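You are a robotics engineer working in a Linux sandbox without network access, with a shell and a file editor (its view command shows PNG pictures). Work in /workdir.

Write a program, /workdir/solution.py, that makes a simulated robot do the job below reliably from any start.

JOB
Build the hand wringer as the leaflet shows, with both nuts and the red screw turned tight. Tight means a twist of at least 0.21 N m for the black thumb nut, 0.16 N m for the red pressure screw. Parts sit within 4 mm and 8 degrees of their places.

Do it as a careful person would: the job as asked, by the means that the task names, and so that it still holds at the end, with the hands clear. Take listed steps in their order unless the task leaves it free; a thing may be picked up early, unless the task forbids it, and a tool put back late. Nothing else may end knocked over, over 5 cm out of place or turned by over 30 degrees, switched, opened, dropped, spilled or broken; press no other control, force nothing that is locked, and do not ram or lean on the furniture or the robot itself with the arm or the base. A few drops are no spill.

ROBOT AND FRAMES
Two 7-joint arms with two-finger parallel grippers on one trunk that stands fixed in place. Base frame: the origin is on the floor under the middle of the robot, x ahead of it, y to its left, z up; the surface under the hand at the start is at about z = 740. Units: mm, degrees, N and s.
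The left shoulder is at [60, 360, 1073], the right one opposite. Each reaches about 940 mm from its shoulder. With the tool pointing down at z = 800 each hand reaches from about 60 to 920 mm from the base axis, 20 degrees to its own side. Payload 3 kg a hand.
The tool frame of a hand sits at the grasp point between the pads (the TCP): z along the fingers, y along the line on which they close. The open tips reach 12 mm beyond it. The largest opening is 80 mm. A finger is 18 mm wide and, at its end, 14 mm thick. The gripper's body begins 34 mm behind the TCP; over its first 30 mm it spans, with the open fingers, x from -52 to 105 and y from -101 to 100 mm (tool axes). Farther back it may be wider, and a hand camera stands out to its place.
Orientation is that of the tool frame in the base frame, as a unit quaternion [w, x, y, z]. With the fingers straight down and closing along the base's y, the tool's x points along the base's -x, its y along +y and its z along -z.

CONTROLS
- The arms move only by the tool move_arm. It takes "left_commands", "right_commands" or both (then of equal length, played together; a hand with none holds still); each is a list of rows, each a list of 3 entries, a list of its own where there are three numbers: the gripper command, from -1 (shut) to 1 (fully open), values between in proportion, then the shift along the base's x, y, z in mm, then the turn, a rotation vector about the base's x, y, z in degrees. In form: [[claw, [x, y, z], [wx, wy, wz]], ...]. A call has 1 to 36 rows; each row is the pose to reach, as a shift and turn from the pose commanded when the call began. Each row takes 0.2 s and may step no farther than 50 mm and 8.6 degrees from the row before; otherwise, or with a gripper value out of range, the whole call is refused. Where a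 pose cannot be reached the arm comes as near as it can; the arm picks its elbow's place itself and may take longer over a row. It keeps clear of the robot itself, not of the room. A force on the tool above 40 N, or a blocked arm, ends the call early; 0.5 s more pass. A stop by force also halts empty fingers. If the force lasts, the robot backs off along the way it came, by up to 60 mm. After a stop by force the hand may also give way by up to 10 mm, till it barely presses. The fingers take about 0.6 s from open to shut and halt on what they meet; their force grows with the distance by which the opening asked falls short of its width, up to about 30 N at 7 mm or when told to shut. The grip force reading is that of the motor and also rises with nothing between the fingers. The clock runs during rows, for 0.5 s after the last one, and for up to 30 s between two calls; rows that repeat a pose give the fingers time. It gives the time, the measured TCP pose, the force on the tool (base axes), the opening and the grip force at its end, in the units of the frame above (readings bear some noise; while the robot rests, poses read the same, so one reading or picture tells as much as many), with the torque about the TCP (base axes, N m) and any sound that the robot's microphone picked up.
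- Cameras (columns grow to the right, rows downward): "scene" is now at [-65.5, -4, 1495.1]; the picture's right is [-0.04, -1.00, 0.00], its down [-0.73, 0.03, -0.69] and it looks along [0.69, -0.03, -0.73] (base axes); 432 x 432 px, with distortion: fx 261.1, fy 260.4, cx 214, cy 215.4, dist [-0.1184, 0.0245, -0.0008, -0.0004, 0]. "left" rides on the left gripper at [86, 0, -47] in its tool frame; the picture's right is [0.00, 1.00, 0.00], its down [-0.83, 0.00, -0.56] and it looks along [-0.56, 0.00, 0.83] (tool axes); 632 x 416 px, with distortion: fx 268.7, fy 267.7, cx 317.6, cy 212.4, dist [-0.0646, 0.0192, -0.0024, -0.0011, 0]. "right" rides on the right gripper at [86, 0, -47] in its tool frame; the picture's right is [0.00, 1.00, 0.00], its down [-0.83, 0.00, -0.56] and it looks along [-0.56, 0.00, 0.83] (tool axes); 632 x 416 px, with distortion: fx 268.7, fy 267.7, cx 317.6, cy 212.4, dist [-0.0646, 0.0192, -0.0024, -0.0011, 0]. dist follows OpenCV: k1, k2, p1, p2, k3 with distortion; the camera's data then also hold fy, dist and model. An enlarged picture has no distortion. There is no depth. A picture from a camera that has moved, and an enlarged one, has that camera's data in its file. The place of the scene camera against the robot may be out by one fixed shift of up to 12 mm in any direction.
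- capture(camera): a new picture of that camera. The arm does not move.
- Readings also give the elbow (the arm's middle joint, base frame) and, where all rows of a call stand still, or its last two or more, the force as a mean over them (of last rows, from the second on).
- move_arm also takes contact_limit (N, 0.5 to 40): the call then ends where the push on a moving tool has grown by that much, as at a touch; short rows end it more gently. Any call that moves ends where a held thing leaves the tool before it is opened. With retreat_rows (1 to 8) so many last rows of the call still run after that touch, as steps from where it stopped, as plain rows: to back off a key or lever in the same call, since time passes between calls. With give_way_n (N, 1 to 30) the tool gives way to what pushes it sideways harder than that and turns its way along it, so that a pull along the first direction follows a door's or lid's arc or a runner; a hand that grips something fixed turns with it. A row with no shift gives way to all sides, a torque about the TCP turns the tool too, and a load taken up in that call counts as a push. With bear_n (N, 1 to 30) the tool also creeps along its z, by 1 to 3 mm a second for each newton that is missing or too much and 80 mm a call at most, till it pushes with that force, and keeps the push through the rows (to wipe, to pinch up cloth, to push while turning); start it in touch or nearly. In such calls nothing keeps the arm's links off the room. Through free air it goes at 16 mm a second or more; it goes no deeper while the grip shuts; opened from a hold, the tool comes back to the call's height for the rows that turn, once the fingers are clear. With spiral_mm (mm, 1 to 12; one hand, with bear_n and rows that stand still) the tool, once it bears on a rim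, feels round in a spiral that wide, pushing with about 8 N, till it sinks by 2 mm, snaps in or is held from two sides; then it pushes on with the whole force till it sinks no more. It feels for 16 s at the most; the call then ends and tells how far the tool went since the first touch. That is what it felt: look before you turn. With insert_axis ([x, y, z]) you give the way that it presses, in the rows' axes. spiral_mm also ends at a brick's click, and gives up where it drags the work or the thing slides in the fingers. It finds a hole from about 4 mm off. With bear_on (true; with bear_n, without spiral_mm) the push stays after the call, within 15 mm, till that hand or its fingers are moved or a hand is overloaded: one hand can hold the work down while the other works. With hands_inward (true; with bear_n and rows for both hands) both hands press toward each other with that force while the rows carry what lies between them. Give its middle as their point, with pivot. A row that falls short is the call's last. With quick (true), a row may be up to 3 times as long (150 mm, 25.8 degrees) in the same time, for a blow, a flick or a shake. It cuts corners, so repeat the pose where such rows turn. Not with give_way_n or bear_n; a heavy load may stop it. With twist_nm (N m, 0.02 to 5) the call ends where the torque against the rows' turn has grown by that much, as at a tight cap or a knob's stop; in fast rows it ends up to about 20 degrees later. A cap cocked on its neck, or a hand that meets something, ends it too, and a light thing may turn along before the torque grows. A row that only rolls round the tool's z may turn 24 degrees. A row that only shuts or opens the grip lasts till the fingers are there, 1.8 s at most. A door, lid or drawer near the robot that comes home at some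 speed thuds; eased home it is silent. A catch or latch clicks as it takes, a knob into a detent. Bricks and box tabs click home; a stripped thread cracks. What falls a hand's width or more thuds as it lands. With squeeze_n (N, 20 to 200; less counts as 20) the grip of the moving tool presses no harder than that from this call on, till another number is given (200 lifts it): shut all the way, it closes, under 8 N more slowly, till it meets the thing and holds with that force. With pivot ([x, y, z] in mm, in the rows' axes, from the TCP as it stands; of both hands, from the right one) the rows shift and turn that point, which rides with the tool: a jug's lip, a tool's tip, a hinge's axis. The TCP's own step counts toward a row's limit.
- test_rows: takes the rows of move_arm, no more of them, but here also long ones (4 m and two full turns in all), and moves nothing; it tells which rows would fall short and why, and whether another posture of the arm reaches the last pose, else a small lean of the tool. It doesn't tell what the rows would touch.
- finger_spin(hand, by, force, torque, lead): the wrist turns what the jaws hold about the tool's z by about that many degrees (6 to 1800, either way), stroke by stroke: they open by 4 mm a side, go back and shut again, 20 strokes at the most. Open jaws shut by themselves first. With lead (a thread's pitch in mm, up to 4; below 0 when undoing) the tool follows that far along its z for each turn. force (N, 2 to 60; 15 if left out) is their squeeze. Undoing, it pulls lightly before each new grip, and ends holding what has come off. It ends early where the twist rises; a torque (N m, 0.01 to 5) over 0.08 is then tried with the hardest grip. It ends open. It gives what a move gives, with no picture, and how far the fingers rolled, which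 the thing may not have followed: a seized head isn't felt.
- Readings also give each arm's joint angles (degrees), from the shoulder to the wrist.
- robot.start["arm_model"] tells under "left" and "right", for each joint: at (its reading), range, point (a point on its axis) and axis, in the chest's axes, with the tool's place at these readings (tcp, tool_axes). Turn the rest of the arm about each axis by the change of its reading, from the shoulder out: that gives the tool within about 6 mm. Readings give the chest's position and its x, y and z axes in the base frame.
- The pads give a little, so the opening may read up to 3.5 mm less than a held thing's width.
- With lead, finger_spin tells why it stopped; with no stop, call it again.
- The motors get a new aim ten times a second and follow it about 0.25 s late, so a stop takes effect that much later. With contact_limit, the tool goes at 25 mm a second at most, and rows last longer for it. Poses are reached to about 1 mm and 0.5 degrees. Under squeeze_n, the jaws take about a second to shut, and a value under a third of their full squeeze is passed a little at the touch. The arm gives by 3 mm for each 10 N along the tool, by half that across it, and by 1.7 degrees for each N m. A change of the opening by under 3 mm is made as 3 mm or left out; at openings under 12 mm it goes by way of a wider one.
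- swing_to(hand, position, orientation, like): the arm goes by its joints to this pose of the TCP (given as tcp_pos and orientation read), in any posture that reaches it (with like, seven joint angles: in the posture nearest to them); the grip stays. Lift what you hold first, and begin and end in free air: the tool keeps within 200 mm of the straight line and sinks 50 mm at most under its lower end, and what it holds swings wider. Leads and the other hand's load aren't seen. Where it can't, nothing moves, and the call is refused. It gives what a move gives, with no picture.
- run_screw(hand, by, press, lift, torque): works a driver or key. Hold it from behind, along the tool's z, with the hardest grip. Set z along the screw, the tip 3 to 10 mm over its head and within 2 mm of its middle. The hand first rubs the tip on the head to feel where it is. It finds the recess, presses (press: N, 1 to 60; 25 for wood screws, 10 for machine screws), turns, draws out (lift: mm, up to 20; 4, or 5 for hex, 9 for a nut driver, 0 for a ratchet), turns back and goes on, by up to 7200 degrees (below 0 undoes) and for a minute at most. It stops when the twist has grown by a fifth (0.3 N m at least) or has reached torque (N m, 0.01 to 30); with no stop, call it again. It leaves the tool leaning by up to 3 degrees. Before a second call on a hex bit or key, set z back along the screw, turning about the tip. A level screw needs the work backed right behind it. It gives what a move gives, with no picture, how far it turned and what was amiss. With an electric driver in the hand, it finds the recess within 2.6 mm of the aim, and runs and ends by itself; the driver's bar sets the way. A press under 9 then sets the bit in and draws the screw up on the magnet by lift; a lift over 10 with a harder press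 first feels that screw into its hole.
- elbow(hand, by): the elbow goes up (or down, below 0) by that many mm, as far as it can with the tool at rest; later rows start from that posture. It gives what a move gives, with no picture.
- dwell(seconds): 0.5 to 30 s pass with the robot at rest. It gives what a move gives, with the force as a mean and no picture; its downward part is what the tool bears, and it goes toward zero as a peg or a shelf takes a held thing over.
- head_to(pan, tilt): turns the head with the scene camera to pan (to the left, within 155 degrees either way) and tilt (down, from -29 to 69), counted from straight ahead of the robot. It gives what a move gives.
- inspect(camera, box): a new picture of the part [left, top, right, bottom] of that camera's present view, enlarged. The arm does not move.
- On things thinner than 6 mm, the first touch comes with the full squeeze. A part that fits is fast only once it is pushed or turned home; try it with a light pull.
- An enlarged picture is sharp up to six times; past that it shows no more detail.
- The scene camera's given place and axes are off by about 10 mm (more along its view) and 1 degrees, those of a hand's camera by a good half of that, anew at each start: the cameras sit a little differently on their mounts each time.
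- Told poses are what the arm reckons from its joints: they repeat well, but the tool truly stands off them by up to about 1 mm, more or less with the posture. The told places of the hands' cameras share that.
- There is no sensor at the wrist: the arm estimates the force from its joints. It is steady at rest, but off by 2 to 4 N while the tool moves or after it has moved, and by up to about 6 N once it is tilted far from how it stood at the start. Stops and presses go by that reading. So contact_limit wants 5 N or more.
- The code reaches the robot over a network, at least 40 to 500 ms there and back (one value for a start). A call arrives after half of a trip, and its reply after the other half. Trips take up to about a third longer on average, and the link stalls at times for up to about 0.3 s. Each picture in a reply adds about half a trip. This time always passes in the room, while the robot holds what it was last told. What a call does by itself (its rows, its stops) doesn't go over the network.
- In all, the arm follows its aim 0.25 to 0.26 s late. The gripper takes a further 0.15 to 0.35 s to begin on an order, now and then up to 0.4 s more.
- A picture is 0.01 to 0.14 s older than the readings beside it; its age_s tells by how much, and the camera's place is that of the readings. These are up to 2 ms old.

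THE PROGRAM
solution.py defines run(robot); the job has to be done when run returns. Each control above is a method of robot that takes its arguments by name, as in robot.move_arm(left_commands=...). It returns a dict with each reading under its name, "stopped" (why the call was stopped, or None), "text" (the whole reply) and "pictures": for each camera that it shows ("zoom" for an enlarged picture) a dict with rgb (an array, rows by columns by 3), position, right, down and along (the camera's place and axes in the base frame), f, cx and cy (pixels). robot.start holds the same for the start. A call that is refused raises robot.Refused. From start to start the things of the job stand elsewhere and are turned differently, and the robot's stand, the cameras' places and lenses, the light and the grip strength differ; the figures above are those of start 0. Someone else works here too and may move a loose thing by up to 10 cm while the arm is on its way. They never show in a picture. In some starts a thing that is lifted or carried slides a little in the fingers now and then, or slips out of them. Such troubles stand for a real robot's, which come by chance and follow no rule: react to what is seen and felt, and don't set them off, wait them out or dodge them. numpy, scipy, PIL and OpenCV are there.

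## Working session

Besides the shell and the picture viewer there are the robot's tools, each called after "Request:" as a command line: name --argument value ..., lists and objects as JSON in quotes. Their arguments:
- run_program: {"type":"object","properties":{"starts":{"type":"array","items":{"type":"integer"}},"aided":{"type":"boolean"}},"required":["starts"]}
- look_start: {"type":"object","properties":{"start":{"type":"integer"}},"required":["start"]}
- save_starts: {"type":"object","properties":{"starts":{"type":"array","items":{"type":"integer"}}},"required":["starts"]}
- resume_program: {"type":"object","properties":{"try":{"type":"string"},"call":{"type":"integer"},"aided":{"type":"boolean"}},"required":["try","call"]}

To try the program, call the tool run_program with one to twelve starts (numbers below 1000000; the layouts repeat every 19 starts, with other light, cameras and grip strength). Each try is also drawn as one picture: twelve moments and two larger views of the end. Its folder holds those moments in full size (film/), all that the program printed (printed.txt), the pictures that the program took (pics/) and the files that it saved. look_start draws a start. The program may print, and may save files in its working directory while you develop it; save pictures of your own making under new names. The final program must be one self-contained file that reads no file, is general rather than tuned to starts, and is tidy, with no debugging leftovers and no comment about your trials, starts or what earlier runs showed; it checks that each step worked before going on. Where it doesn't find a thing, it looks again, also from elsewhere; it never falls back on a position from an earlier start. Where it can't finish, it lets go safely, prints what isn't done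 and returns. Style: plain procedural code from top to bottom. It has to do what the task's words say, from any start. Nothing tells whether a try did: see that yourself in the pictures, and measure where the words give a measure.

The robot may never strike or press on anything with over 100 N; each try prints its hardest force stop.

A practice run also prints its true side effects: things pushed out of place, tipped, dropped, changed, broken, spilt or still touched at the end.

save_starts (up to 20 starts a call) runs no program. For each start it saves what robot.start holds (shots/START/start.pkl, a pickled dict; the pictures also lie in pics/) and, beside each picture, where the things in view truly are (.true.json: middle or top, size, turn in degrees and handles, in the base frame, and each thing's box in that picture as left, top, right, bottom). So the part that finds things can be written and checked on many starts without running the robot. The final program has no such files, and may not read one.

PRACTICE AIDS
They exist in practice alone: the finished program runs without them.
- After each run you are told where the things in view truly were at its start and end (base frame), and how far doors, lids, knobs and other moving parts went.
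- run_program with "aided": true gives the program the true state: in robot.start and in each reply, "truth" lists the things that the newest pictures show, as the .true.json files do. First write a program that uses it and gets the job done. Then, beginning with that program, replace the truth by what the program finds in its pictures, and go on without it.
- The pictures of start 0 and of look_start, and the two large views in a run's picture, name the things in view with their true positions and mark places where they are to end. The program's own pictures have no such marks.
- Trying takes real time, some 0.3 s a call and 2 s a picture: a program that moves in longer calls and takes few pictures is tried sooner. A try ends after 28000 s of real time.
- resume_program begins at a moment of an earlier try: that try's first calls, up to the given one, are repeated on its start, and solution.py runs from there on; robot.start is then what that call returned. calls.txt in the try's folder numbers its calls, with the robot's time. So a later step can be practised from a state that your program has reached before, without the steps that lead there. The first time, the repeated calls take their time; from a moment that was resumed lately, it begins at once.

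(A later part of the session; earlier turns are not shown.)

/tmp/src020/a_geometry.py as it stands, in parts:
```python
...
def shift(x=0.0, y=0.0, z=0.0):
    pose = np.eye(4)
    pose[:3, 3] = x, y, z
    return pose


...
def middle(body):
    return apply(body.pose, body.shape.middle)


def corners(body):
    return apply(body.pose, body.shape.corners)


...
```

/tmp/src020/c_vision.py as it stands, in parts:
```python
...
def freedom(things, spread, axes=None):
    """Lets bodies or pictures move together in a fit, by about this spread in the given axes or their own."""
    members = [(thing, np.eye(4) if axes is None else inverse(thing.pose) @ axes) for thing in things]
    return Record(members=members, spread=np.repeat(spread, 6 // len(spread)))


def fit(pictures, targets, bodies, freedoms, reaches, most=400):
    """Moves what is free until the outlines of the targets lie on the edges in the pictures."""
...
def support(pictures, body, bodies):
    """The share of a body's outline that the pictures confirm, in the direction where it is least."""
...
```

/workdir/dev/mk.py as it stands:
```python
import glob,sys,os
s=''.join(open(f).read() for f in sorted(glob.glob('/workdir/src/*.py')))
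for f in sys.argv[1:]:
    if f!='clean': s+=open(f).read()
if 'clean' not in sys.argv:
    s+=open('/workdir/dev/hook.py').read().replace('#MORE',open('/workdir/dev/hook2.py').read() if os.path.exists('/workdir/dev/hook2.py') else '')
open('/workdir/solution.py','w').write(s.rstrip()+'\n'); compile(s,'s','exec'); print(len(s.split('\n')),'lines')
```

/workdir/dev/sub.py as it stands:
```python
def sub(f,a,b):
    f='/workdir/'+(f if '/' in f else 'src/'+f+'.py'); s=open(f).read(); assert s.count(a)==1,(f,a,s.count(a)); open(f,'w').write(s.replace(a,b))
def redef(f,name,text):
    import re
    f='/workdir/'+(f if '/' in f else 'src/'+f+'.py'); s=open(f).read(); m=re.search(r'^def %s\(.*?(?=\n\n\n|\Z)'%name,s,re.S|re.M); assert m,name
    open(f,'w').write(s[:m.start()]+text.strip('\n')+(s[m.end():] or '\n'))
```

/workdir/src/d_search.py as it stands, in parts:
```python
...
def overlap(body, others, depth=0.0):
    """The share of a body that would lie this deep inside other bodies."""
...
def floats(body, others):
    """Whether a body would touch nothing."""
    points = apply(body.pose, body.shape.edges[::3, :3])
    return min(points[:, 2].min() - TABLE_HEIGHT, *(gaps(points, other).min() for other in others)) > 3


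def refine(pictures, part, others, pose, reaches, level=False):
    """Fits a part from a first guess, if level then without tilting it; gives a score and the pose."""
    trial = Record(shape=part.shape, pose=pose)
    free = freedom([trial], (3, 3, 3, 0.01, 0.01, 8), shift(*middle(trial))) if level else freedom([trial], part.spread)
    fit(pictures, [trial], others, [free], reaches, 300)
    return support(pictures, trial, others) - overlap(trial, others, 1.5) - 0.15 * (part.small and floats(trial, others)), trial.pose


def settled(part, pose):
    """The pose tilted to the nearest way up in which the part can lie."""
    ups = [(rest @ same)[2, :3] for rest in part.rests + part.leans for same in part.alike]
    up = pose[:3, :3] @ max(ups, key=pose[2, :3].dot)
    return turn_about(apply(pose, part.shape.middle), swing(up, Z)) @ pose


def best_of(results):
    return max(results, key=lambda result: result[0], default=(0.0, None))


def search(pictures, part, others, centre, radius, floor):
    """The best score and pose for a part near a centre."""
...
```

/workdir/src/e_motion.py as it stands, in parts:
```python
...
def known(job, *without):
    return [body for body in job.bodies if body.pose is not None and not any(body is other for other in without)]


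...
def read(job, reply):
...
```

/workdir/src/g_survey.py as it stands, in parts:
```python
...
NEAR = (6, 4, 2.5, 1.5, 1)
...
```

```bash
cd /workdir && cat src/g_survey.py src/h_locate.py src/i_plan.py
```

```text
# ---------------------------------------------------------------- getting to know the table

SURE = 0.45
NEAR = (6, 4, 2.5, 1.5, 1)


def set_up(robot):
    job = Record(robot=robot, kit=kit(), done=[])
    job.arms = [Record(name=name, side=side, shoulder=np.array([60, 360 * side, 1073]), opening=80, held=None,
                       usual_joints=list(robot.start[name + '_joint angles']), balked=[],
                       park=shift(400, 480 * side, 1100) @ turn(-60 * side * Z) @ DOWN) for name, side in (('left', 1), ('right', -1))]
    read(job, robot.start)
    pictures = robot.start['pictures']
    job.scene = Record(name='scene', arm=None, lens=pictures['scene'], place=None, mount=np.eye(4), gain=(0.98, 1, 1.1))
    for arm in job.arms:
        arm.camera = Record(name=arm.name, arm=arm, lens=pictures[arm.name], mount=np.eye(4), gain=job.scene.gain,
                            place=inverse(arm.tool) @ camera_pose(pictures[arm.name]))
    job.frame, job.board = Record(shape=frame_shape(), pose=None), Record(shape=board_shape(), pose=None)
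    job.leaflet = Record(shape=leaflet_shape(800), pose=None)
    holder = kind('screw holder', holder_shape(), [None], [], [], spread=(6, 6, 3, 2, 2, 12))
    job.parts = [Record(**vars(sort), pose=None, seat=None) for sort in job.kit + [holder] for _ in sort.seats]
    job.bodies = [job.frame, job.board, job.leaflet] + job.parts
    return job


def turn_head(job, pan, tilt):
    order(job, 'head_to', pan=float(pan), tilt=float(tilt))
    job.scene.place = camera_pose(order(job, 'capture', camera='scene')['pictures']['scene'])


def find_frame(job):
    """Finds the frame roughly with the scene camera and turns the head to it."""
    frame, floor = job.frame, TABLE_HEIGHT + BOARD_HEIGHT
    for pan in (0, 30, -30):
        turn_head(job, pan, 47)
        centre = apply(turn(pan * Z), (590, 0, floor))
        picture = photograph(job, job.scene, centre[None], 420)
        best = 0.4, None
        for _, pose in guesses([picture], shape(frame.shape.solids[:2]), UPRIGHT, centre, 300, floor + 4, 3):
            frame.pose = pose
            fit([picture], [frame], [], [freedom([frame], (15, 15, 10, 1, 1, 3))], (14, 9, 5, 3))
            score = support([picture], frame, [])
            if score > best[0]:
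                best = score, frame.pose
        frame.pose = best[1]
        if frame.pose is not None:
            balance_white(job, job.scene, [picture])
            label = frame.shape.solids[1].corners * (1, 0.8, 1) * 0.5 + frame.shape.solids[1].corners.mean(0) * 0.5
            frame.pose = max((frame.pose, frame.pose @ HALF_TURN),
                             key=lambda pose: sample(picture.rgb, project(picture, apply(pose, label))[None])[..., 0].sum())
            frame.pose = job.board.pose = shift(*frame.pose[:2, 3], floor) @ turn(turn_vector(frame.pose)[2] * Z)
            job.leaflet.pose = frame.pose @ shift(120, 0, -BOARD_HEIGHT)
            return
    raise Unfinished('the frame was not found')


def survey(job, arm, target, radius, views):
    target, pictures = apply(job.frame.pose, target), []
    for distance, heading, slant in views:
        if travel(job, arm, viewpoint(arm, target, distance, heading * arm.side, slant)):
            pictures.append(photograph(job, arm.camera, target[None], radius))
    if len(pictures) < 2:
        raise Unfinished('the table could not be looked over')
    return pictures


def survey_board(job, arm):
    return survey(job, arm, job.board.shape.middle + 340 * arm.side * Y, 260, [(400, 0, 28), (400, -90, 15), (380, -170, 20)])


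def survey_frame(job, arm):
    return survey(job, arm, (-40, 0, 90), 170, [(380, -150, 35), (360, -70, 45), (380, 15, 30)])


def calibrate(job, views):
    """Finds the frame exactly, and how each camera truly sits on its mount."""
    frame, board = job.frame, job.board
    for arm, pictures in zip(job.arms, views):
        balance_white(job, arm.camera, pictures)
        fit(pictures, [frame], [frame, board], [freedom([frame, board], (15, 15, 1, 0.05, 0.05, 2)), freedom(pictures, (8, 0.7))],
            (30, 18, 10, 6, 3))
    everything = sum(views, [])
    fit(everything, [frame, board], [frame, board], [freedom([frame, board], (5, 5, 1, 0.05, 0.05, 1))]
        + [freedom(pictures, (4, 0.4)) for pictures in views] + [freedom([p], (0.4, 0.06)) for p in everything], (3, 2, 1.5))
    for arm, pictures in zip(job.arms, views):
        errors = np.array([inverse(picture.told) @ picture.pose for picture in pictures])
        arm.camera.mount = twist(np.r_[errors[:, :3, 3].mean(0), turn_vector(errors).mean(0)])


def calibrate_scene(job):
    pictures = [photograph(job, job.scene, corners(body), 40) for body in (job.frame, job.board)]
    fit(pictures, [job.frame], known(job), [freedom(pictures, (10, 1))], (40, 25, 14, 8))
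    fit(pictures, [job.frame, job.board], known(job), [freedom(pictures, (10, 1))], (8, 5, 3, 2))
    job.scene.mount = inverse(pictures[0].told) @ pictures[0].pose


def find_leaflet(job, arm):
    """Looks behind the arm's half of the board for the leaning plane on which two pictures show the same print.
    Until it is found, the whole back of the board counts as blocked."""
    pictures = []
    for y in (220, 400):
        target = apply(job.frame.pose, (230, y * arm.side, 120))
        if not travel(job, arm, viewpoint(arm, target, 400, 0, 55)):
            return False
        pictures.append(photograph(job, arm.camera, target[None], 400))
    sideways, up = np.meshgrid(np.arange(-450, 451, 5), np.arange(10, 270, 5))
    grid = np.dstack([up * 0.5, sideways, up * 0.866])
    greys = [np.log(picture.levels[1][..., 0] + 20) for picture in pictures]
    best = 0.5, None
    for x, yaw in product(range(110, 300, 5), range(-20, 21, 2)):
        pose = job.frame.pose @ shift(x, 310 * arm.side, -BOARD_HEIGHT) @ turn(yaw * Z)
        pixels = [project(picture, apply(pose, grid)) for picture in pictures]
        a, b = (image - cv2.blur(image, (7, 7)) for image in map(sample, greys, np.divide(pixels, 2)))
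        agreement = 2 * a * b / (cv2.blur(a * a + b * b, (7, 7)) + 0.005) * np.all(list(map(in_picture, pictures, pixels)), 0)
        agreement = ndimage.uniform_filter1d(agreement.mean(0), 84, mode='constant')
        if agreement.max() > best[0]:
            best = agreement.max(), pose @ shift(y=sideways[0, agreement.argmax()])
    if best[1] is not None:
        job.leaflet.shape, job.leaflet.pose = leaflet_shape(235), best[1]
    return best[1] is not None


def take_stock(job, pictures):
    """Searches both halves of the board for the parts whose places are not known, the big ones first."""
    centres = [apply(job.frame.pose, job.board.shape.middle + 270 * side * Y) for side in (1, -1)]
    for part in 2 * sorted(job.parts, key=lambda part: -np.prod((part.shape.high - part.shape.low)[:2])):
        if part.pose is None:
            score, pose = best_of(search(pictures, part, known(job), centre, 330, job.frame.pose[2, 3]) for centre in centres)
            part.pose = pose if score > SURE + 0.05 else None


def get_to_know(job):
    for arm in job.arms:
        slide(job, arm, arm.park, 45)
    find_frame(job)
    views = [(survey_board(job, arm), survey_frame(job, arm)) for arm in job.arms]
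    calibrate(job, [board + frame for board, frame in views])
    if not find_leaflet(job, job.arms[1]):
        find_leaflet(job, job.arms[0])
    take_stock(job, views[0][0] + views[1][0])
    for arm in job.arms:
        travel(job, arm, arm.park)
    calibrate_scene(job)


# ---------------------------------------------------------------- finding a part again

def best_view(job, part, arms, pictures):
    """The arm and the tool pose that show a part best, from another side than the pictures do."""
    land, bodies, points, target = terrain(job), [part] + known(job, part), probes(part)[::3], middle(part)
    near = 170 + norm(part.shape.high - part.shape.low) / 3
    best = np.inf, None, None
    for arm in arms:
        tools = np.array([viewpoint(arm, target, distance, heading * arm.side, slant) for distance, heading, slant
                          in product((near, near + 70), range(-180, 61, 20), (10, 28, 45, 60))])
        costs = stance_cost(land, arm, shift(z=-25) @ tools, np.full(len(tools), 80))
        for tool, cost in zip(tools[np.isfinite(costs)], costs[np.isfinite(costs)]):
            eye = apply(tool, arm.camera.place[:3, 3])
            hidden = (cast(eye, unit(points - eye), bodies + hand_bodies(tool, 80)).owner != 0).mean()
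            effort = norm(tool[:3, 3] - arm.tool[:3, 3]) / 500 + norm(turn_vector(tool @ inverse(arm.tool))) / 250
            repeat = sum(max(0, 60 - angle(target - eye, picture.pose[:3, 2])) for picture in pictures)
            cost = cost / 2 + 8 * hidden + norm(target - eye) / 70 + effort + repeat / 8
            if cost < best[0]:
                best = cost, arm, tool
    return best[1:]


def wringer(job):
    return [job.frame] + [part for part in job.parts if part.seat is not None]


def follow_frame(job):
    """Checks whether a push has shifted the frame, and if so finds it again with all that is in it."""
    trial, sliding = Record(shape=job.frame.shape, pose=job.frame.pose), (8, 8, 0.01, 0.01, 0.01, 3)
    picture = photograph(job, job.scene, corners(job.frame), 40)
    fit([picture], [trial], known(job, job.frame), [freedom([trial], sliding)], (12, 8, 5, 3, 2))
    if np.abs(corners(trial) - corners(job.frame)).max() > 2.5:
        pictures = survey_frame(job, job.arms[0])
        fit(pictures, wringer(job), known(job), [freedom(wringer(job), sliding, job.frame.pose)], (20, 12, 8, 5, 3, 2))


def recognise(job, part, pictures):
    """The best score and pose for a part in close pictures of where it should be."""
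    others = known(job, part)
    score, pose = refine(pictures, part, others, part.pose, NEAR)
    if score < 0.65 + 0.1 * part.small:
        floor = max(corners(part)[:, 2].min(), job.board.pose[2, 3])
        higher = [refine(pictures, part, others, shift(z=z) @ part.pose, NEAR) for z in range(8, part.drop + 9, 8)]
        pose = best_of([(score + 0.1, pose), search(pictures, part, others, middle(part), 30, floor), *higher])[1]
    trial = Record(shape=part.shape, pose=pose)
    cameras = [freedom([picture], (0.4, 0.02)) for picture in pictures]
    fit(pictures, [trial], others, [freedom([trial], part.spread)] + cameras, (3, 2, 1.5))
    score, pose = refine(pictures, part, others, trial.pose, NEAR[-1:])
    if part.small:
        level_score, level_pose = refine(pictures, part, others, settled(part, pose), NEAR[1:], level=True)
        if level_score > score - 0.12:
            return max(score, level_score), level_pose
    return score, pose


def look_closely(job, part):
    """Looks from two sides, if need be from three, at where a part should be; tells whether it is there."""
    pictures, arms = [], job.arms
    for _ in range(3):
        arm, tool = best_view(job, part, arms, pictures)
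        if arm is not None and travel(job, arm, tool):
            pictures.append(photograph(job, arm.camera, corners(part), 25))
            fit(pictures[-1:], wringer(job), known(job), [freedom(pictures[-1:], (0.7, 0.02))], (4, 2.5, 1.5))
            arms = [arm]
        if len(pictures) > 1:
            score, pose = recognise(job, part, [Record(**vars(picture)) for picture in pictures])
            if score > SURE + 0.1 * (len(pictures) < 3):
                part.pose = pose
                return True
    return False


def look_everywhere(job, part):
    """Goes over the table again, and then over the frame if the part is still missing."""
    pictures = [picture for arm in job.arms for picture in survey_board(job, arm)]
    for loose in job.parts:
        if loose.seat is None and loose.pose is not None:
            score, pose = refine(pictures, loose, known(job, loose), loose.pose, NEAR)
            loose.pose = pose if score > SURE else None
    take_stock(job, pictures)
    if part.pose is None:
        pictures = [picture for arm in job.arms for picture in survey_frame(job, arm)]
        centre = job.frame.pose[:3, 3]
        score, pose = best_of(search(pictures, part, known(job), centre, 160, centre[2] + z) for z in (11, 94, 135, 175, 205))
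        part.pose = pose if score > SURE else None


def locate(job, part):
    follow_frame(job)
    for _ in range(3):
        if part.pose is None:
            look_everywhere(job, part)
        if part.pose is not None and look_closely(job, part):
            return
        part.pose = None
    raise Unfinished(f'the {part.name} is nowhere to be seen')


# ---------------------------------------------------------------- choosing a grip

def plan(job, part, holds, goals, goal_costs, play=None):
    """The cheapest way to take a part from where it lies to one of the goals, or None.
    With a play, the fingers need room to open by that much at the goal."""
    land, best = terrain(job, part), None
    picks = np.array([part.pose @ same @ grip.start for grip in holds for same in part.alike])
    openings = np.repeat([grip.opening for grip in holds], len(part.alike))
    for arm in job.arms:
        costs = stance_cost(land, arm, picks, openings).reshape(len(holds), -1)
        costs += max(0, -arm.side * part.pose[1, 3] - 60) / 100 + np.array([[grip.cost] for grip in holds])
        for k in np.argsort(costs.min(1)):
            if costs[k].min() >= (best.cost if best else np.inf):
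                break
            grip = holds[k]
            tools = goals @ grip.pose
            totals = costs[k].min() + goal_costs(land, arm, tools)
            totals += stance_cost(land, arm, tools, None if play is None else np.full(len(tools), grip.width + play))
            if totals.min() < (best.cost if best else np.inf):
                best = Record(cost=totals.min(), arm=arm, grip=grip, same=part.alike[costs[k].argmin()], goal=goals[totals.argmin()])
    return best


def spin_cost(land, arm, tools):
    """How awkward a stroke of half a turn is from each tool pose."""
    return np.max([stance_cost(land, arm, tools @ turn(a * Z)) for a in (0, 60, 120, 180)], axis=0)


def plan_seating(job, part, seat):
    goals = np.array([shift(z=part.drop) @ seat @ same for same in part.alike + [turn(a * Y) for a in part.rolls]])

    def goal_costs(land, arm, tools):
        costs = 2.0 * (np.arange(len(tools)) >= len(part.alike))
        if part.pitch:
            same_side = (tools[:, :3, 0] @ -X).clip(0)
            costs += 2 * same_side + 0.4 * spin_cost(land, arm, tools).clip(0, 5)
        return costs

    return plan(job, part, part.grips, goals, goal_costs, 0 if part.small else None)


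def resting_places(job, part):
    """Poses in which a part can be put down on a free patch of the board, and their costs: upright is cheapest,
    then lying with its top away from the robot."""
    land, floor = terrain(job, part), job.frame.pose[2, 3]
    room = cv2.distanceTransform(np.uint8(land.maps[..., 0] < floor + 8), cv2.DIST_L2, 3)
    flat = cv2.distanceTransform(np.uint8(np.abs(land.maps[..., 0] - floor) < 3), cv2.DIST_L2, 3)
    spots = apply(job.frame.pose, list(product(range(-170, 81, 15), range(-400, 401, 20), [0])))
    columns, rows = (spots[:, :2] - land.origin).round().astype(int).T
    merits = room[rows, columns].clip(0, 130) + 4 * flat[rows, columns].clip(0, 45) - np.abs(spots[:, 1]) / 8
    goals, costs, body = [], [], skin(part.shape, 10)
    for side in (1, -1):
        spot = spots[np.argmax(merits - 1000 * (side * spots[:, 1] < 40))]
        for rest, axis, lean, spin in product(part.rests, (X, Y), (0, 12, -12, 22, -22), ALL_ROUND[::2]):
            if (lean == 0 and axis is Y) or (lean != 0 and not part.small):
                continue
            pose = spin @ turn(lean * axis) @ rest @ shift(*-part.shape.middle)
            goals.append(shift(*spot) @ pose)
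            costs.append(angle(rest[:3, 2], Z) / 6 + abs(lean) / 8 + 2 * (1 - pose[0, 2]) + norm(spot - middle(part)) / 200)
    goals = np.array(goals)
    sunk = headroom(land, goals, body)
    goals[:, 2, 3] -= sunk[:, 0]
    lowest = (goals[:, 2, :3] @ body.T).min(1) + goals[:, 2, 3]
    return goals, np.where(lowest + sunk[:, 0] - sunk[:, -1] < floor + 8, costs + (lowest - floor) / 2, np.inf)


def plan_regrip(job, part):
    goals, costs = resting_places(job, part)
    return plan(job, part, part.grips, goals, lambda *_: costs, 14)


def plan_spin(job, part):
    """How to take a threaded part from straight above."""
    land = terrain(job, part)
    grip = min(part.grips, key=lambda grip: grip.cost + angle(grip.pose[:3, 2], -Z) - 0.4 * grip.pose[2, 3])
    tools = part.pose @ np.array(part.alike) @ grip.pose
    costs = np.array([spin_cost(land, arm, tools) + norm(arm.tool[:3, 3] - part.pose[:3, 3]) / 500 for arm in job.arms])
    side, k = np.unravel_index(costs.argmin(), costs.shape)
    return Record(arm=job.arms[side], grip=grip, same=part.alike[k]) if np.isfinite(costs.min()) else None
```

```bash
cd /workdir && dev/S 021; dev/F 021_start11 | grep -n -A70 'DONE top bar' | cut -c1-220 | head -120
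```

```text
10: gu|ro|c0.5 N N  t385
11: gu|ro|c-0.1 bo|bo|SW ro|bl|SLIP TF IF N PD bl|sp|N SLIP N PD sp|be|ba|GF GF GF GF c-11.2 T11:0.33 nu|F18:-0.12 T3:0.38 nu|N PD F11:-0.03 F16:-0.2 F16:-0.18 F16:-0.0 F16:-0.14 F16:-0.11 F16:-0.16 F16:-0.03 F16:-0.12 F16:-0.06  t5724
17: gu|ro|c1.4 bo|bo|ro|bl|bl|N PD IF PD IF PD IF PD IF PD IF PD IF PD SLIP IF PD IF PD IF PD SLIP  t1218
20: gu|ro|GF c-0.3 bo|bo|ro|bl|bl|sp|sp|GF be|ba|c0.0 F18:-0.04 T18:0.3 nu|F21:-0.06 T1:0.33 nu|F11:-0.12 F16:-0.17 F16:-0.2 F16:-0.19 F16:-0.25 F16:-0.29 F16:-0.22 F16:-0.21 F16:-0.12 F16:-0.26 F16:-0.18 F16:-0.15  t7199
22: gu|SLIP ro|c-0.6 bo|SLIP TF IF bo|ro|bl|bl|sp|N GF LF sp|GF be|ba|c-1.5 F19:0.17 F11:0.03 T9:0.26 nu|PD T3:0.34 nu|F11:-0.12 F16:-0.17 F16:-0.23 F16:-0.26 F16:-0.2 F16:-0.2 F16:-0.19 F16:-0.24 F16:-0.1 F16:-0.17 F16:-0.25  t6625
23: gu|GF ro|GF c-0.0 bo|bo|ro|bl|bl|sp|sp|be|ba|g GF GF GF c-7.9 F18:-0.29 F26:-0.17 F27:-0.32 T5:0.4 nu|F19:-0.14 F25:0.15 F28:-0.29 F27:-0.29 F26:-0.09 F26:0.01 F26:-0.24 T3:0.35 nu|F11:-0.21 F16:-0.08 F16:-0.03 F16:-0.07 F16:-0.18 F16:-0.05 F16:-0.14 F16:-0.21 F16:-0.11 F16:-0.17 F16:-0.06 F16:-0.1  t10858
24:  t14
25: gu|ro|c0.2 bo|bo|ro|bl|bl|sp|IF PD sp|be|ba|c-3.5 IF SLIP TF PD IF PD IF PD F17:-0.18 GF GF GF F27:-0.24 F26:-0.19 GF GF GF  t3802
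27: gu|ro|GF c11.2 bo|bo|ro|bl|bl|sp|N PD N PD sp|GF GF GF be|ba|GF g c-0.7 T11:0.3 nu|F12:-0.2 F18:-0.07 F20:0.2 T1:0.34 nu|PD GF GF GF GF GF GF GF GF GF GF  t3097
28: gu|ro|c-0.8 N N  t329
33: gu|ro|GF GF c-0.5 bo|bo|ro|bl|bl|sp|N PD sp|be|ba|GF g g g c0.4 T7:0.3 nu|F12:0.06 F13:-0.2 T9:0.34 nu| t2834
34: gu|ro|c0.2 bo|bo|ro|bl|bl|sp|sp|be|ba|c-4.0 F18:-0.02 F26:-0.17 T3:0.36 nu|T11:0.37 nu|PD  t2902
176:1152.5 #665 DONE top bar [1.5 0.4]
177-1163.7 #670 look crank roller True [-0.2 0.5 75. -0.3 -11. 0.] 0.76 2.0
178-1163.7 #670 plan crank roller right 17.3 w 17.6 31.6 pick [9.4 -202.8 27. -8.9 -8.4 89.7] put [-0.1 -202.8 26.1 -0.3 0.2 90.] 0.5
179-1177.3 #674 move_arm right [571.9, -151.3, 792.0] F [1.1, 0.2, 1.5] o 31.7 r16 touch
180-1180.0 #676 grasp False 31.7 [-0.1 1.6 75. -0.3 -11. 0.1] 0.69
181-1191.7 #682 look crank roller True [-0.2 0.6 75.1 -0.3 -11.2 0.] 0.79 2.0
182-1191.7 #682 plan crank roller right 21.3 w 17.6 31.6 pick [11.1 -197.1 26.3 29.8 -16.5 85.3] put [1.2 -197.1 25. 37.8 -7.7 81.7] 0.4
183-1198.9 #686 grasp False 31.4 [-0.2 0.6 75.1 -0.3 -11.2 0.] 0.27
184-1211.9 #693 look crank roller True [-0.2 0.5 75. -0.3 -11. 0.] 0.78 2.0
185-1211.9 #693 plan crank roller right 21.3 w 17.6 31.6 pick [11.1 -197.2 26.2 30. -16.3 85.3] put [1.4 -197.2 25. 37.8 -7.7 81.7] 0.4
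186-1219.1 #697 grasp False 31.4 [-0.2 0.5 75. -0.3 -11. 0.] 0.25
187-1231.7 #703 look crank roller True [-0.3 0.4 75. -0.2 -11.2 0.] 0.78 2.1
188-1231.7 #703 plan crank roller right 21.3 w 17.6 31.6 pick [11. -197.3 26.2 29.8 -16.4 85.3] put [1.2 -197.3 25. 37.8 -7.7 81.7] 0.4
189-1238.9 #707 grasp False 31.6 [-0.3 0.4 75. -0.2 -11.2 0.] 0.26
190-1238.9 #707 crank -11.2 frame [564.6 49.65 -0.04]
191-1253.0 #715 look thumb nut True [85. -364.2 -0.1 0.1 0. -90.2] 0.75 2.1
192-1253.0 #715 plan thumb nut right 2.8 w 27.5 41.5 pick [85. -364.2 14.4 0. -0.1 44.8] put [22.3 127. 230.5 0. -0. 120.] 1.9
193-1269.9 #721 grasp True 27.0 [84.7 -364.3 -0.1 0. -0.1 45.] 0.58
194-1280.2 #727 measure True [21.2 125.4 255.8 1. -0.9 119.8] in [0.8 -1.1 15.8 0.1 0.8 0.] 0.92 0.3
195-1282.6 #730 measure True [22.6 127. 228.8 0.4 0.1 119.8] in [0.4 -0.9 14.6 -0. 0.9 -0.] 0.75 0.2
196-1283.7 #733 measure True [22.6 126.9 226.4 -0.4 0.4 119.8] in [0.4 -0.9 14.8 -0. 0.9 0.] 0.78 0.3
197-1285.5 #736 measure True [22.2 127.2 218.2 -0.1 -0.2 119.9] in [0.8 -0.9 14.7 -0. 0.8 0.] 0.83 0.2
198-1285.5 #736 insert True 26.8
199-1327.4 #737 finger_spin right [587.6, 178.2, 979.8] F [1.8, 0.2, 0.2] o 41.7 720.0 
200-1344.1 #743 borne 0.03 -0.15 -9.1 978.2
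201-1388.2 #745 finger_spin right [587.2, 178.1, 977.2] F [1.5, 0.0, 0.6] o 41.7 720.0 
202-1402.0 #751 borne 0.11 -0.23 -9.0 976.3
203-1412.5 #757 borne 0.12 -0.22 -8.9 976.8
204-1423.1 #763 borne -0.02 -0.12 -9.1 976.7
205-1463.1 #765 finger_spin right [587.8, 178.7, 976.3] F [1.0, 0.2, 0.1] o 41.6 491.0 the twist at the wrist rose to the torque asked for
206-1470.6 #769 move_arm right [587.3, 178.1, 975.7] F [1.3, 0.3, 1.4] o 26.7 r7 torque grew by the amount asked
207-1471.7 #770 borne -0.12 -0.06 -50.1 975.7
208-1485.7 #772 finger_spin right [587.3, 178.2, 976.5] F [1.1, -0.3, 0.3] o 42.6 2.0 the twist at the wrist rose to the torque asked for
209-1491.6 #776 move_arm right [587.4, 178.6, 975.5] F [2.0, 0.4, 0.7] o 26.7 r7 torque grew by the amount asked
210-1492.8 #777 borne -0.31 0.01 -51.3 975.5
211-1506.2 #779 finger_spin right [587.4, 178.3, 974.9] F [1.3, -0.5, 0.7] o 42.7 1.0 the twist at the wrist rose to the torque asked for
212-1512.3 #783 move_arm right [587.4, 178.6, 974.7] F [1.4, -1.2, 1.4] o 26.7 r8 torque grew by the amount asked
213-1513.4 #784 borne -0.07 0.05 -46.8 974.7
214-1526.4 #786 finger_spin right [587.3, 178.6, 974.4] F [2.0, 0.2, 1.1] o 42.4 1.0 the twist at the wrist rose to the torque asked for
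215-1532.2 #790 move_arm right [587.4, 178.4, 974.6] F [1.4, -0.7, 0.9] o 26.8 r9 torque grew by the amount asked
216-1533.2 #791 borne -0.16 -0.14 -46.9 974.7
217-1547.4 #793 finger_spin right [587.4, 178.5, 974.8] F [1.7, -0.4, 1.1] o 42.7 22.0 the twist at the wrist rose to the torque asked for
218-1558.1 #798 borne 0.11 0.06 -9.0 974.9
219-1564.1 #803 move_arm right [587.5, 178.0, 975.2] F [1.7, 1.2, 0.7] o 27.1 r3 torque grew by the amount asked
220-1565.2 #804 borne -0.05 -0.05 -64.4 975.3
221-1579.3 #806 finger_spin right [587.4, 178.8, 974.6] F [1.4, -0.1, 1.4] o 41.9 22.0 the twist at the wrist rose to the torque asked for
222-1589.2 #811 borne 0.33 -0.14 -9.7 974.6
223-1594.6 #814 tighten True
224-1602.5 #820 look thumb nut True [23.4 127.5 210.4 -0. -0.1 114.6] 0.66 2.0
225-1602.5 #820 DONE thumb nut [1.3 0.1]
226-1620.0 #829 look thumb nut True [88.8 -318.6 -0.1 0. -0.1 95.2] 0.74 1.9
227-1620.0 #829 plan thumb nut right 1.2 w 27.5 41.5 pick [88.8 -318.6 14.4 0. -0.1 35.2] put [-22.3 -127. 230.5 0. -0. 135.] 2.1
228-1636.6 #834 grasp True 27.1 [88.8 -318.5 -0.1 0. -0.1 35.6] 0.59
229-1645.0 #839 measure True [-22.6 -125.6 255.3 1.6 -0.9 135.3] in [-0.5 0.5 15.7 0.1 1.5 0.] 0.8 0.3
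230-1647.5 #842 measure True [-22.7 -127.7 227.3 -0. 0.3 135.3] in [-0.3 0.3 15.8 -0.1 1.5 0.1] 0.76 0.2
231-1648.7 #845 measure True [-21.8 -126.6 227.5 0. 0.3 135.3] in [-0.4 0.4 15.5 0. 1.5 -0.1] 0.76 0.3
232-1649.8 #848 measure True [-22.6 -127.7 226.7 0.2 -0.3 135.2] in [-0.6 0.3 15.6 -0. 1.4 -0.] 0.76 0.2
233-1652.8 #850 move_arm right [542.4, -77.6, 981.5] F [2.4, 0.7, 2.0] o 27.1 r5 touch
234-1652.8 #852 measure True [-22.4 -127.5 216.8 -0.2 0.1 135.3] in [-0.1 -0.1 16.2 -0.1 1.5 -0.] 0.72 0.2
235-1652.8 #852 insert True 27.1
236-1695.3 #853 finger_spin right [542.5, -77.8, 979.0] F [2.1, 0.5, 0.5] o 42.7 720.0 
237-1712.0 #859 borne -0.01 -0.07 -41.1 979.9
238-1757.4 #861 finger_spin right [542.4, -77.9, 977.2] F [2.7, -0.5, 1.3] o 41.7 720.0 
239-1771.2 #867 borne -0.04 -0.22 -40.8 978.1
240-1822.7 #869 finger_spin right [542.4, -77.6, 976.4] F [1.6, -0.3, 1.2] o 41.6 586.0 the twist at the wrist rose to the torque asked for
241-1827.2 #873 move_arm right [542.3, -77.6, 976.5] F [2.1, 0.3, 1.3] o 26.6 r4 torque grew by the amount asked
242-1828.4 #874 borne -0.15 -0.05 -93.9 976.4
243-1841.2 #876 finger_spin right [542.2, -77.5, 976.5] F [0.3, 0.0, 1.2] o 41.6 2.0 the twist at the wrist rose to the torque asked for
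244-1846.1 #880 move_arm right [541.9, -76.9, 976.5] F [3.2, -0.2, 0.3] o 26.6 r5 torque grew by the amount asked
245-1847.2 #881 borne -0.01 0.09 -89.7 976.5
246-1860.5 #883 finger_spin right [542.8, -78.1, 976.8] F [1.4, 0.8, 0.4] o 42.6 1.0 the twist at the wrist rose to the torque asked for
```

```bash
cd /workdir && cat dev/calls.py dev/snap.py; cat dev/n8.py dev/n13.py; ls runs | tail -30
```

```text
exec(open('/workdir/dev/k1.py').read().split("if sys.argv[0]")[0])
R=records('/workdir/runs/'+sys.argv[1])
for i in range(int(sys.argv[2]),int(sys.argv[3])+1):
    name,k,r=R[i]; h=k.get('hand') or ('left' if 'left_commands' in k else 'right' if 'right_commands' in k else None)
    if h is None: print(i,name,k); continue
    rows=k.get(h+'_commands')
    print(i,name,h[0],(len(rows),round(rows[-1][0]*40+40),np.round(rows[-1][1],1).tolist(),np.round(rows[-1][2],1).tolist()) if rows else '',*[f'{a[:5]}={b}' for a,b in k.items() if a in('contact_limit','by')],r[h+'_tcp_pos'],np.round(r[h+'_joint angles']).astype(int).tolist() if len(sys.argv)>4 else '',r[h+'_contact_force'],r[h+'_opening'],(r['stopped'] or '')[:90])
    if len(sys.argv)>5: print('      ',r['text'].split('head pan')[1][20:400])
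exec(open('/workdir/dev/k1.py').read().split("if sys.argv[0]")[0])
import os
class Run:
    def __init__(s,name):
        s.name=name; s.d='/workdir/runs/'+name; s.R=records(s.d); s.S=pickle.load(open(s.d+'/snaps.pkl','rb'))
        files=[x for x in sorted(glob.glob(s.d+'/pics/*.png'),key=lambda x:int(os.path.basename(x).split('_')[0])) if 'zoom' in x]
        s.files=dict(zip([i for i,r in enumerate(s.R) if r[0]=='inspect'],files))
        st=s.R[0][2]
        for p in st['pictures'].values(): p['rgb']=cv2.imdecode(p['rgb'],1)
        s.job=set_up(Record(start=st))
    def restore(s,sn):
        job=s.job
        for b,p in zip(job.bodies,sn['poses']): b.pose=p
        for b,p in zip(job.parts,sn['seats']): b.seat=p
        job.leaflet.shape=leaflet_shape(sn['leaf'])
        for a,v in zip(job.arms,sn['arms']):
            vars(a).update(v); a.held=None if v['held'] is None else job.bodies[v['held']]
        for c,v in zip((job.scene,job.arms[0].camera,job.arms[1].camera),sn['cams']): c.mount,c.gain,c.place=v
        return job,job.bodies[sn['part']],job.arms[sn['arm']=='right']
    def at(s,n,tag=None): return [x for x in s.S if x['n']<=n and tag in(None,x['tag'])][-1]
    def picture(s,i):
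        job=s.job; cam=dict(scene=job.scene,left=job.arms[0].camera,right=job.arms[1].camera)[s.R[i][1]['camera']]
        for j in range(max(0,i-6),i+1): read(job,s.R[j][2])
        robot=[b for a in job.arms for b in hand_bodies(a.tool,a.gap)+[Record(shape=FOREARM,pose=forearm_now(a))]]
        p=make_picture(loadpic(s.files[i]),cam.mount,cam.gain,robot); p.cam=cam.name; p.n=i; return p
    def pictures(s,sn,most=9):
        nxt=min([x['n'] for x in s.S if x['n']>sn['n']]+[1e9])
        return [s.picture(i) for i in sorted(s.files) if sn['n']<i<=nxt][:most]
    def rel(s,T): return vec(inverse(s.job.frame.pose)@T).round(1)
def crop(p,part,bodies,size=200,targets=None,pad=1.7):
    u=project(p,corners(part)); c=(u.min(0)+u.max(0))/2; h=np.ptp(u,axis=0).max()*pad/2; sc=size/2/h
    im=draw(p,[part] if targets is None else targets,bodies,sc); return cv2.getRectSubPix(im,(size,size),tuple(map(float,(c+.5)*sc)))
def label(im,t): cv2.putText(im,str(t),(2,12),0,0.42,(0,255,255),1); return im
# replay look_closely on recorded pictures:  n8.py names run...
exec(open('/workdir/dev/snap.py').read())
_r=refine; SC=[]
def refine(*a,**k): x=_r(*a,**k); SC.append(x); return x
for name in sys.argv[2:]:
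  r=Run(name); cnt={}
  for sn in r.S:
    if sn['tag']!='look': continue
    job,part,arm=r.restore(sn)
    if not any(k in part.name for k in sys.argv[1].split(',')): continue
    cnt[id(part)]=cnt.get(id(part),0)+1
    if cnt[id(part)]>5: continue
    for p in job.parts:
        if p.seat is not None:
            p.seat=min(p.seats,key=lambda s:norm(s-p.seat)); p.pose=shift(z=(job.frame.pose@p.seat)[2,3]-p.pose[2,3])@p.pose if p.pose[2,2]>0 else p.pose
    P=[p for p in r.pictures(sn,5) if p.cam!='scene'][:3]; n0=len(P)
    best_view=lambda *a:(arm if P else None,None); travel=lambda *a:True; photograph=lambda *a:P.pop(0)
    old=part.pose; SC.clear(); ok=look_closely(job,part)
    sc=[x[0] for x in SC if x[1] is part.pose]
    print(name[9:],sn['n'],part.name[-6:],ok,n0-len(P),apply(inverse(job.frame.pose),middle(part)).round(1),'t%.0f'%angle(part.pose[:3,2],Z),'%.2f'%(sc[0] if sc else -1),'%.2f'%max(x[0] for x in SC),flush=True)
exec(open('/workdir/dev/snap.py').read())
r=Run(sys.argv[1]); ims=[]
for n in sys.argv[2:]:
    sn=r.at(int(n)-1,'measure'); job,part,arm=r.restore(sn); P=r.pictures(sn,2); Q=list(P); photograph=lambda *a:Q.pop(0)
    host=job.parts[10] if 'screw' in part.name else job.frame
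    print(r.rel(part.pose),measure(job,arm,host),r.rel(part.pose))
    for p in P: ims.append(label(crop(p,part,known(job),300,[part,host],2.5),p.n))
mont(ims,4)
018_start3
018_start8
019_start0
019_start12
019_start13
019_start2
020_start1
020_start14
020_start15
020_start16
020_start18
020_start3
020_start4
020_start5
020_start6
020_start7
020_start8
020_start9
021_start10
021_start11
021_start17
021_start20
021_start22
021_start23
021_start24
021_start25
021_start27
021_start28
021_start33
021_start34
```

```bash
cd /workdir && cp -r src /tmp/src_021 && cp -r src dev/src_021 2>/dev/null; export OMP_NUM_THREADS=1; cat dev/k1.py | head -40; (time python3 dev/n8.py apron,nut,screw,beam,spring,block 021_start10 021_start28 021_start27 021_start22 > /tmp/n8_before.txt) 2>&1 | grep real; cat /tmp/n8_before.txt
```

```text
exec(open('/workdir/dev/lib.py').read())
def records(d):
    out=[]; f=open(d+'/rec.pkl','rb')
    try:
        while True: out.append(pickle.load(f))
    except EOFError: return out
def fk(model,q,chest):
    T=shift(*chest); pts=[]; axs=[]
    J=[dict(point=p,axis=a,at=t) for p,a,t in zip(model['point'],model['axis'],model['at'])]
    for j,a in zip(J,q):
        pts.append(apply(T,j['point'])); axs.append(T[:3,:3]@j['axis']); T=T@turn_about(np.array(j['point'],float),np.array(j['axis'])*(a-j['at']))
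    return np.array(pts),np.array(axs)
def samples(pat):
  D=[]
  for d in sorted(glob.glob(pat)):
    R=records(d); job=Record(arms=[Record(name=n,side=s,shoulder=np.array([60,360*s,1073]),held=None) for n,s in (('left',1),('right',-1))])
    for l in open(d+'/log.txt'):
        if 'POSE' in l and 'True' in l:
            n,k,r=R[int(l.split('#')[1].split()[0])]; read(job,r); arm=job.arms['right' in l]
            D.append((d[-2:],Record(**vars(arm)),*fk(R[0][2]['arm_model'][arm.name],arm.joints,(0,0,1073))))
  return D
if sys.argv[0].endswith('k1.py'):
  D=samples(sys.argv[1])
  print('now vs fk',max(norm(forearm_now(a)[:3,3]-P[5]) for d,a,P,A in D),max(angle(forearm_now(a)[:3,0],a.side*A[4]) for d,a,P,A in D),max(angle(forearm_now(a)[:3,1],-a.side*A[5]) for d,a,P,A in D))
  for BLEND in (0,.1,.2,.6,.4):
    E=[norm(posture(a,a.tool[None])[0][0][:3,3]-P[5]) for d,a,P,A in D]; print(BLEND,np.percentile(E,[50,80,90,95,100]))
  for (d,a,P,A),e in zip(D,E):
    if e>15 or abs(a.joints[2])>60: print(d,a.name[0],a.tool[:3,3].round(),a.tool[:3,2].round(2),a.joints.round(),round(e),posture(a,a.tool[None])[1].round(1))
real	1m9.188s
10 154  board True 2 [-94.7 314.3  10.3] t0 0.95 0.98
10 187  board True 2 [62.1 -0.5 87.4] t1 0.84 0.84
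28 150  board True 2 [-94.7 314.1  10.4] t0 0.96 0.99
28 176  board True 2 [61.4 -0.7 87.2] t1 0.87 0.87
27 191  board True 2 [-94.7 396.4  10.5] t0 0.90 0.90
27 222  board True 2 [62.5 -1.3 88.5] t1 0.87 0.89
27 227  board True 2 [-94.6 314.   10.9] t0 0.98 0.98
27 260  board True 2 [-60.7  -0.2  89.2] t0 0.92 0.92
27 320  block True 2 [ 85.  339.9  16. ] t0 0.66 0.67
27 354  block True 2 [   0.8 -127.5  141.9] t0 0.56 0.56
27 360  block True 2 [ 99.4 429.7  15.9] t0 0.74 0.74
27 391  block True 2 [  0.8 127.6 141.1] t0 0.72 0.73
27 397 spring True 2 [ 84.7 279.8  12.6] t0 0.99 0.99
27 428 spring True 2 [   0.5 -127.2  157.8] t0 0.80 0.80
27 435 spring True 2 [ 84.9 224.7  12.5] t0 1.00 1.00
27 451 spring True 2 [ 69.7 277.2  12.6] t0 0.95 0.96
27 482 spring True 2 [  2.  127.9 157.3] t0 0.74 0.78
27 502 spring True 2 [ 75.  279.8  12.8] t0 0.95 0.95
27 527 spring True 2 [  1.8 127.8 157.4] t0 0.82 0.82
27 533 e beam True 2 [ -88.6 -259.6   11.6] t1 0.69 0.69
27 577 e beam True 2 [  1.5   0.5 173.2] t0 0.74 0.74
27 586 e beam True 2 [  1.8   0.2 173.1] t1 0.90 0.90
27 593 e beam True 2 [  1.7   0.2 173.3] t2 0.91 0.91
27 604 e beam True 2 [  1.5   0.4 173.5] t2 0.69 0.69
27 682 mb nut True 2 [  84.3 -280.3    7.8] t0 0.75 0.75
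27 788 mb nut True 2 [ 23.4 127.5 219.2] t0 0.65 0.65
27 794 mb nut True 2 [  84.1 -340.1    7.7] t0 0.74 0.74
27 906 mb nut True 2 [ -22.1 -127.7  218.9] t0 0.73 0.74
27 1040 mb nut True 2 [ -21.9 -127.3  219.6] t0 0.68 0.68
27 1187 mb nut True 2 [ -22.1 -127.4  219.7] t0 0.68 0.68
27 1206 mb nut True 2 [ -22.1 -127.4  219.6] t0 0.66 0.67
27 1212  screw True 2 [  72.1 -489.1   19.6] t90 0.74 0.79
27 1234  screw True 2 [-106.3 -307.5   13. ] t72 0.76 0.77
27 1259  screw True 2 [  0.6  -0.8 221.8] t0 0.78 0.78
27 1268  screw True 2 [  0.6  -0.2 221.8] t0 0.78 0.78
27 1277  screw True 2 [  0.6   0.5 221.8] t0 0.79 0.79
22 201  board True 2 [-94.8 396.5  10.7] t0 0.92 0.96
22 236  board True 2 [61.8 -1.1 88.5] t1 0.85 0.86
22 241  board True 2 [-94.7 313.9  10.9] t0 0.98 0.98
22 272  board True 2 [-94.3 314.2  11. ] t0 0.92 0.95
22 305  board True 2 [-62.9   0.2  89.1] t0 0.89 0.89
22 360  block True 2 [ 85.4 339.8  16. ] t0 0.69 0.69
22 394  block True 2 [  -0.5 -127.2  142. ] t0 0.56 0.62
22 401  block True 2 [ 85.3 399.8  16.1] t0 0.64 0.64
22 431  block True 2 [ -0.1 127.7 141.4] t0 0.67 0.74
22 437 spring True 2 [ 85.2 279.7  12.7] t0 0.98 0.99
22 461 spring True 2 [  -1.7 -127.7  156.9] t0 0.82 0.82
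22 467 spring True 2 [ 85.1 224.8  12.7] t0 0.98 0.98
22 477 spring False 3 [ 85.1 224.8  12.7] t0 -1.00 0.04
22 503 spring True 2 [ 44.4 292.9  13.2] t0 0.93 0.93
22 531 spring True 2 [  0.1 127.5 157. ] t0 0.71 0.79
22 537 e beam True 2 [ -91.5 -257.8    9.8] t1 0.65 0.70
22 549 e beam True 2 [ -90.2 -258.1   11. ] t2 0.80 0.80
22 590 e beam True 2 [  0.9  -0.1 174. ] t0 0.68 0.68
22 638 mb nut True 2 [  84.9 -339.6    7.8] t0 0.75 0.75
22 673 mb nut True 2 [ 22.6 127.8 224.9] t0 0.76 0.76
22 816 mb nut True 2 [ 22.9 127.9 218.9] t0 0.68 0.68
22 899 mb nut True 2 [ 23.  127.9 218.8] t0 0.68 0.68
22 978 mb nut True 2 [ 22.9 127.8 219. ] t0 0.68 0.68
22 985 mb nut True 2 [  86.9 -206.     8. ] t0 0.75 0.75
22 1008 mb nut True 2 [-110.8 -299.5    7.8] t0 0.69 0.69
22 1053 mb nut True 2 [ -22.2 -127.6  219.1] t0 0.76 0.77
22 1058  screw True 2 [  80.6 -429.8   34.5] t0 0.96 0.99
22 1086  screw True 2 [  0.2  -0.6 222.3] t0 0.92 0.92
22 1176  screw True 2 [  0.    0.2 214.1] t0 0.89 0.89
22 1303  screw True 2 [  0.2   0.2 213.9] t0 0.89 0.89
22 1430  screw True 2 [  0.2   0.7 213.7] t0 0.89 0.89
```

```bash
cd /workdir && export OMP_NUM_THREADS=1 && python3 - <<'E'
exec(open('dev/sub.py').read())
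redef('h_locate','recognise','''
def recognise(job, part, pictures):
    """The best score and pose for a part in close pictures of where it should be."""
    others = known(job, part)
    score, pose = refine(pictures, part, others, part.pose, NEAR)
    if score < 0.65 + 0.1 * part.small:
        floor = max(corners(part)[:, 2].min(), job.board.pose[2, 3])
        higher = [refine(pictures, part, others, shift(z=z) @ part.pose, NEAR) for z in np.arange(8, part.drop + 9, 8)]
        pose = best_of([(score + 0.1, pose), search(pictures, part, others, middle(part), 30, floor), *higher])[1]
    score, pose = rescore(pictures, part, others, *refine(pictures, part, others, pose, NEAR[2:]))
    if part.small:
        level = refine(pictures, part, others, settled(part, pose), NEAR[1:], level=True)
        level_score, level_pose = rescore(pictures, part, others, *level)
        if level_score > score - 0.12:
            return max(score, level_score), level_pose
    return score, pose
''')
sub('h_locate','def recognise(','''def rescore(pictures, part, others, score, pose):
    """Scores a pose again, allowing that the pictures disagree with each other by a fraction of a mm."""
    pictures, trial = [Record(**vars(picture)) for picture in pictures], Record(shape=part.shape, pose=pose)
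    fit(pictures, [trial], others, [freedom([picture], (0.4, 0.02)) for picture in pictures], (3, 2, 1.5))
    return max(score, rating(pictures, part, others, trial)), pose


def recognise(''')
sub('h_locate','recognise(job, part, [Record(**vars(picture)) for picture in pictures])','recognise(job, part, pictures)')
sub('d_search','def refine(','''def rating(pictures, part, others, trial):
    """How well the pictures confirm a trial pose of a part, less what speaks against its lying there."""
    return support(pictures, trial, others) - overlap(trial, others, 1.5) - 0.15 * (part.small and floats(trial, others))


def refine(''')
sub('d_search','    return support(pictures, trial, others) - overlap(trial, others, 1.5) - 0.15 * (part.small and floats(trial, others)), trial.pose','    return rating(pictures, part, others, trial), trial.pose')
sub('dev/n8.py','''_r=refine; SC=[]
def refine(*a,**k)''','''_r=recognise; SC=[]
def recognise(*a,**k)''')
E
cat dev/lib.py | head -20; python3 dev/mk.py; python3 dev/n8.py apron,nut,screw,beam,spring,block 021_start10 021_start28 021_start27 021_start22 > /tmp/n8_after.txt; paste <(cut -c1-62 /tmp/n8_before.txt) <(cut -d' ' -f3- /tmp/n8_after.txt | sed 's/.*\(True\|False\)/\1/') | column -t -s$'\t'
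```

```text
import sys,glob,json,pickle,time
for f in sorted(glob.glob('/workdir/src/*.py')): exec(compile(open(f).read(),f,'exec'))
np.set_printoptions(precision=2,suppress=True,linewidth=160)
def pinhole(d):
    d=dict(d)
    if 'dist' in d:
        K=np.array([[d['f'],0,d['cx']],[0,d['fy'],d['cy']],[0,0,1]]); K2=K.copy(); K2[1,1]=d['f']
        d['rgb']=cv2.undistort(d['rgb'],K,np.array(d['dist']),None,K2)
    return d
def loadpic(f):
    c=json.load(open(f[:-4]+'.json')); c['rgb']=cv2.imread(f)[:,:,::-1].copy(); return pinhole(c)
CAMT=np.eye(4); CAMT[:3,:3]=np.array([[0,1,0],[-0.8271,0,-0.562],[-0.562,0,0.8271]]).T; CAMT[:3,3]=86,0,-47
def handb(T,w): return [Record(shape=FINGER,pose=T@turn(a*Z)@shift(y=w/2)) for a in (0,180)]+[Record(shape=PALM,pose=T)]
def mk(d,hand=True,mount=np.eye(4),gain=(1,1,1)):
    p=make_picture(pinhole(d),mount,gain,[])
    if hand: p.robot=handb(p.told@inverse(CAMT),80)
    return p
def draw(p,targets,bodies,sc=1.0):
    im=cv2.resize((255*(p.rgb.clip(0,255)/255)**0.7).astype(np.uint8),None,fx=sc,fy=sc,interpolation=cv2.INTER_CUBIC)
    for b in targets:
1588 linesbash: column: command not found
```

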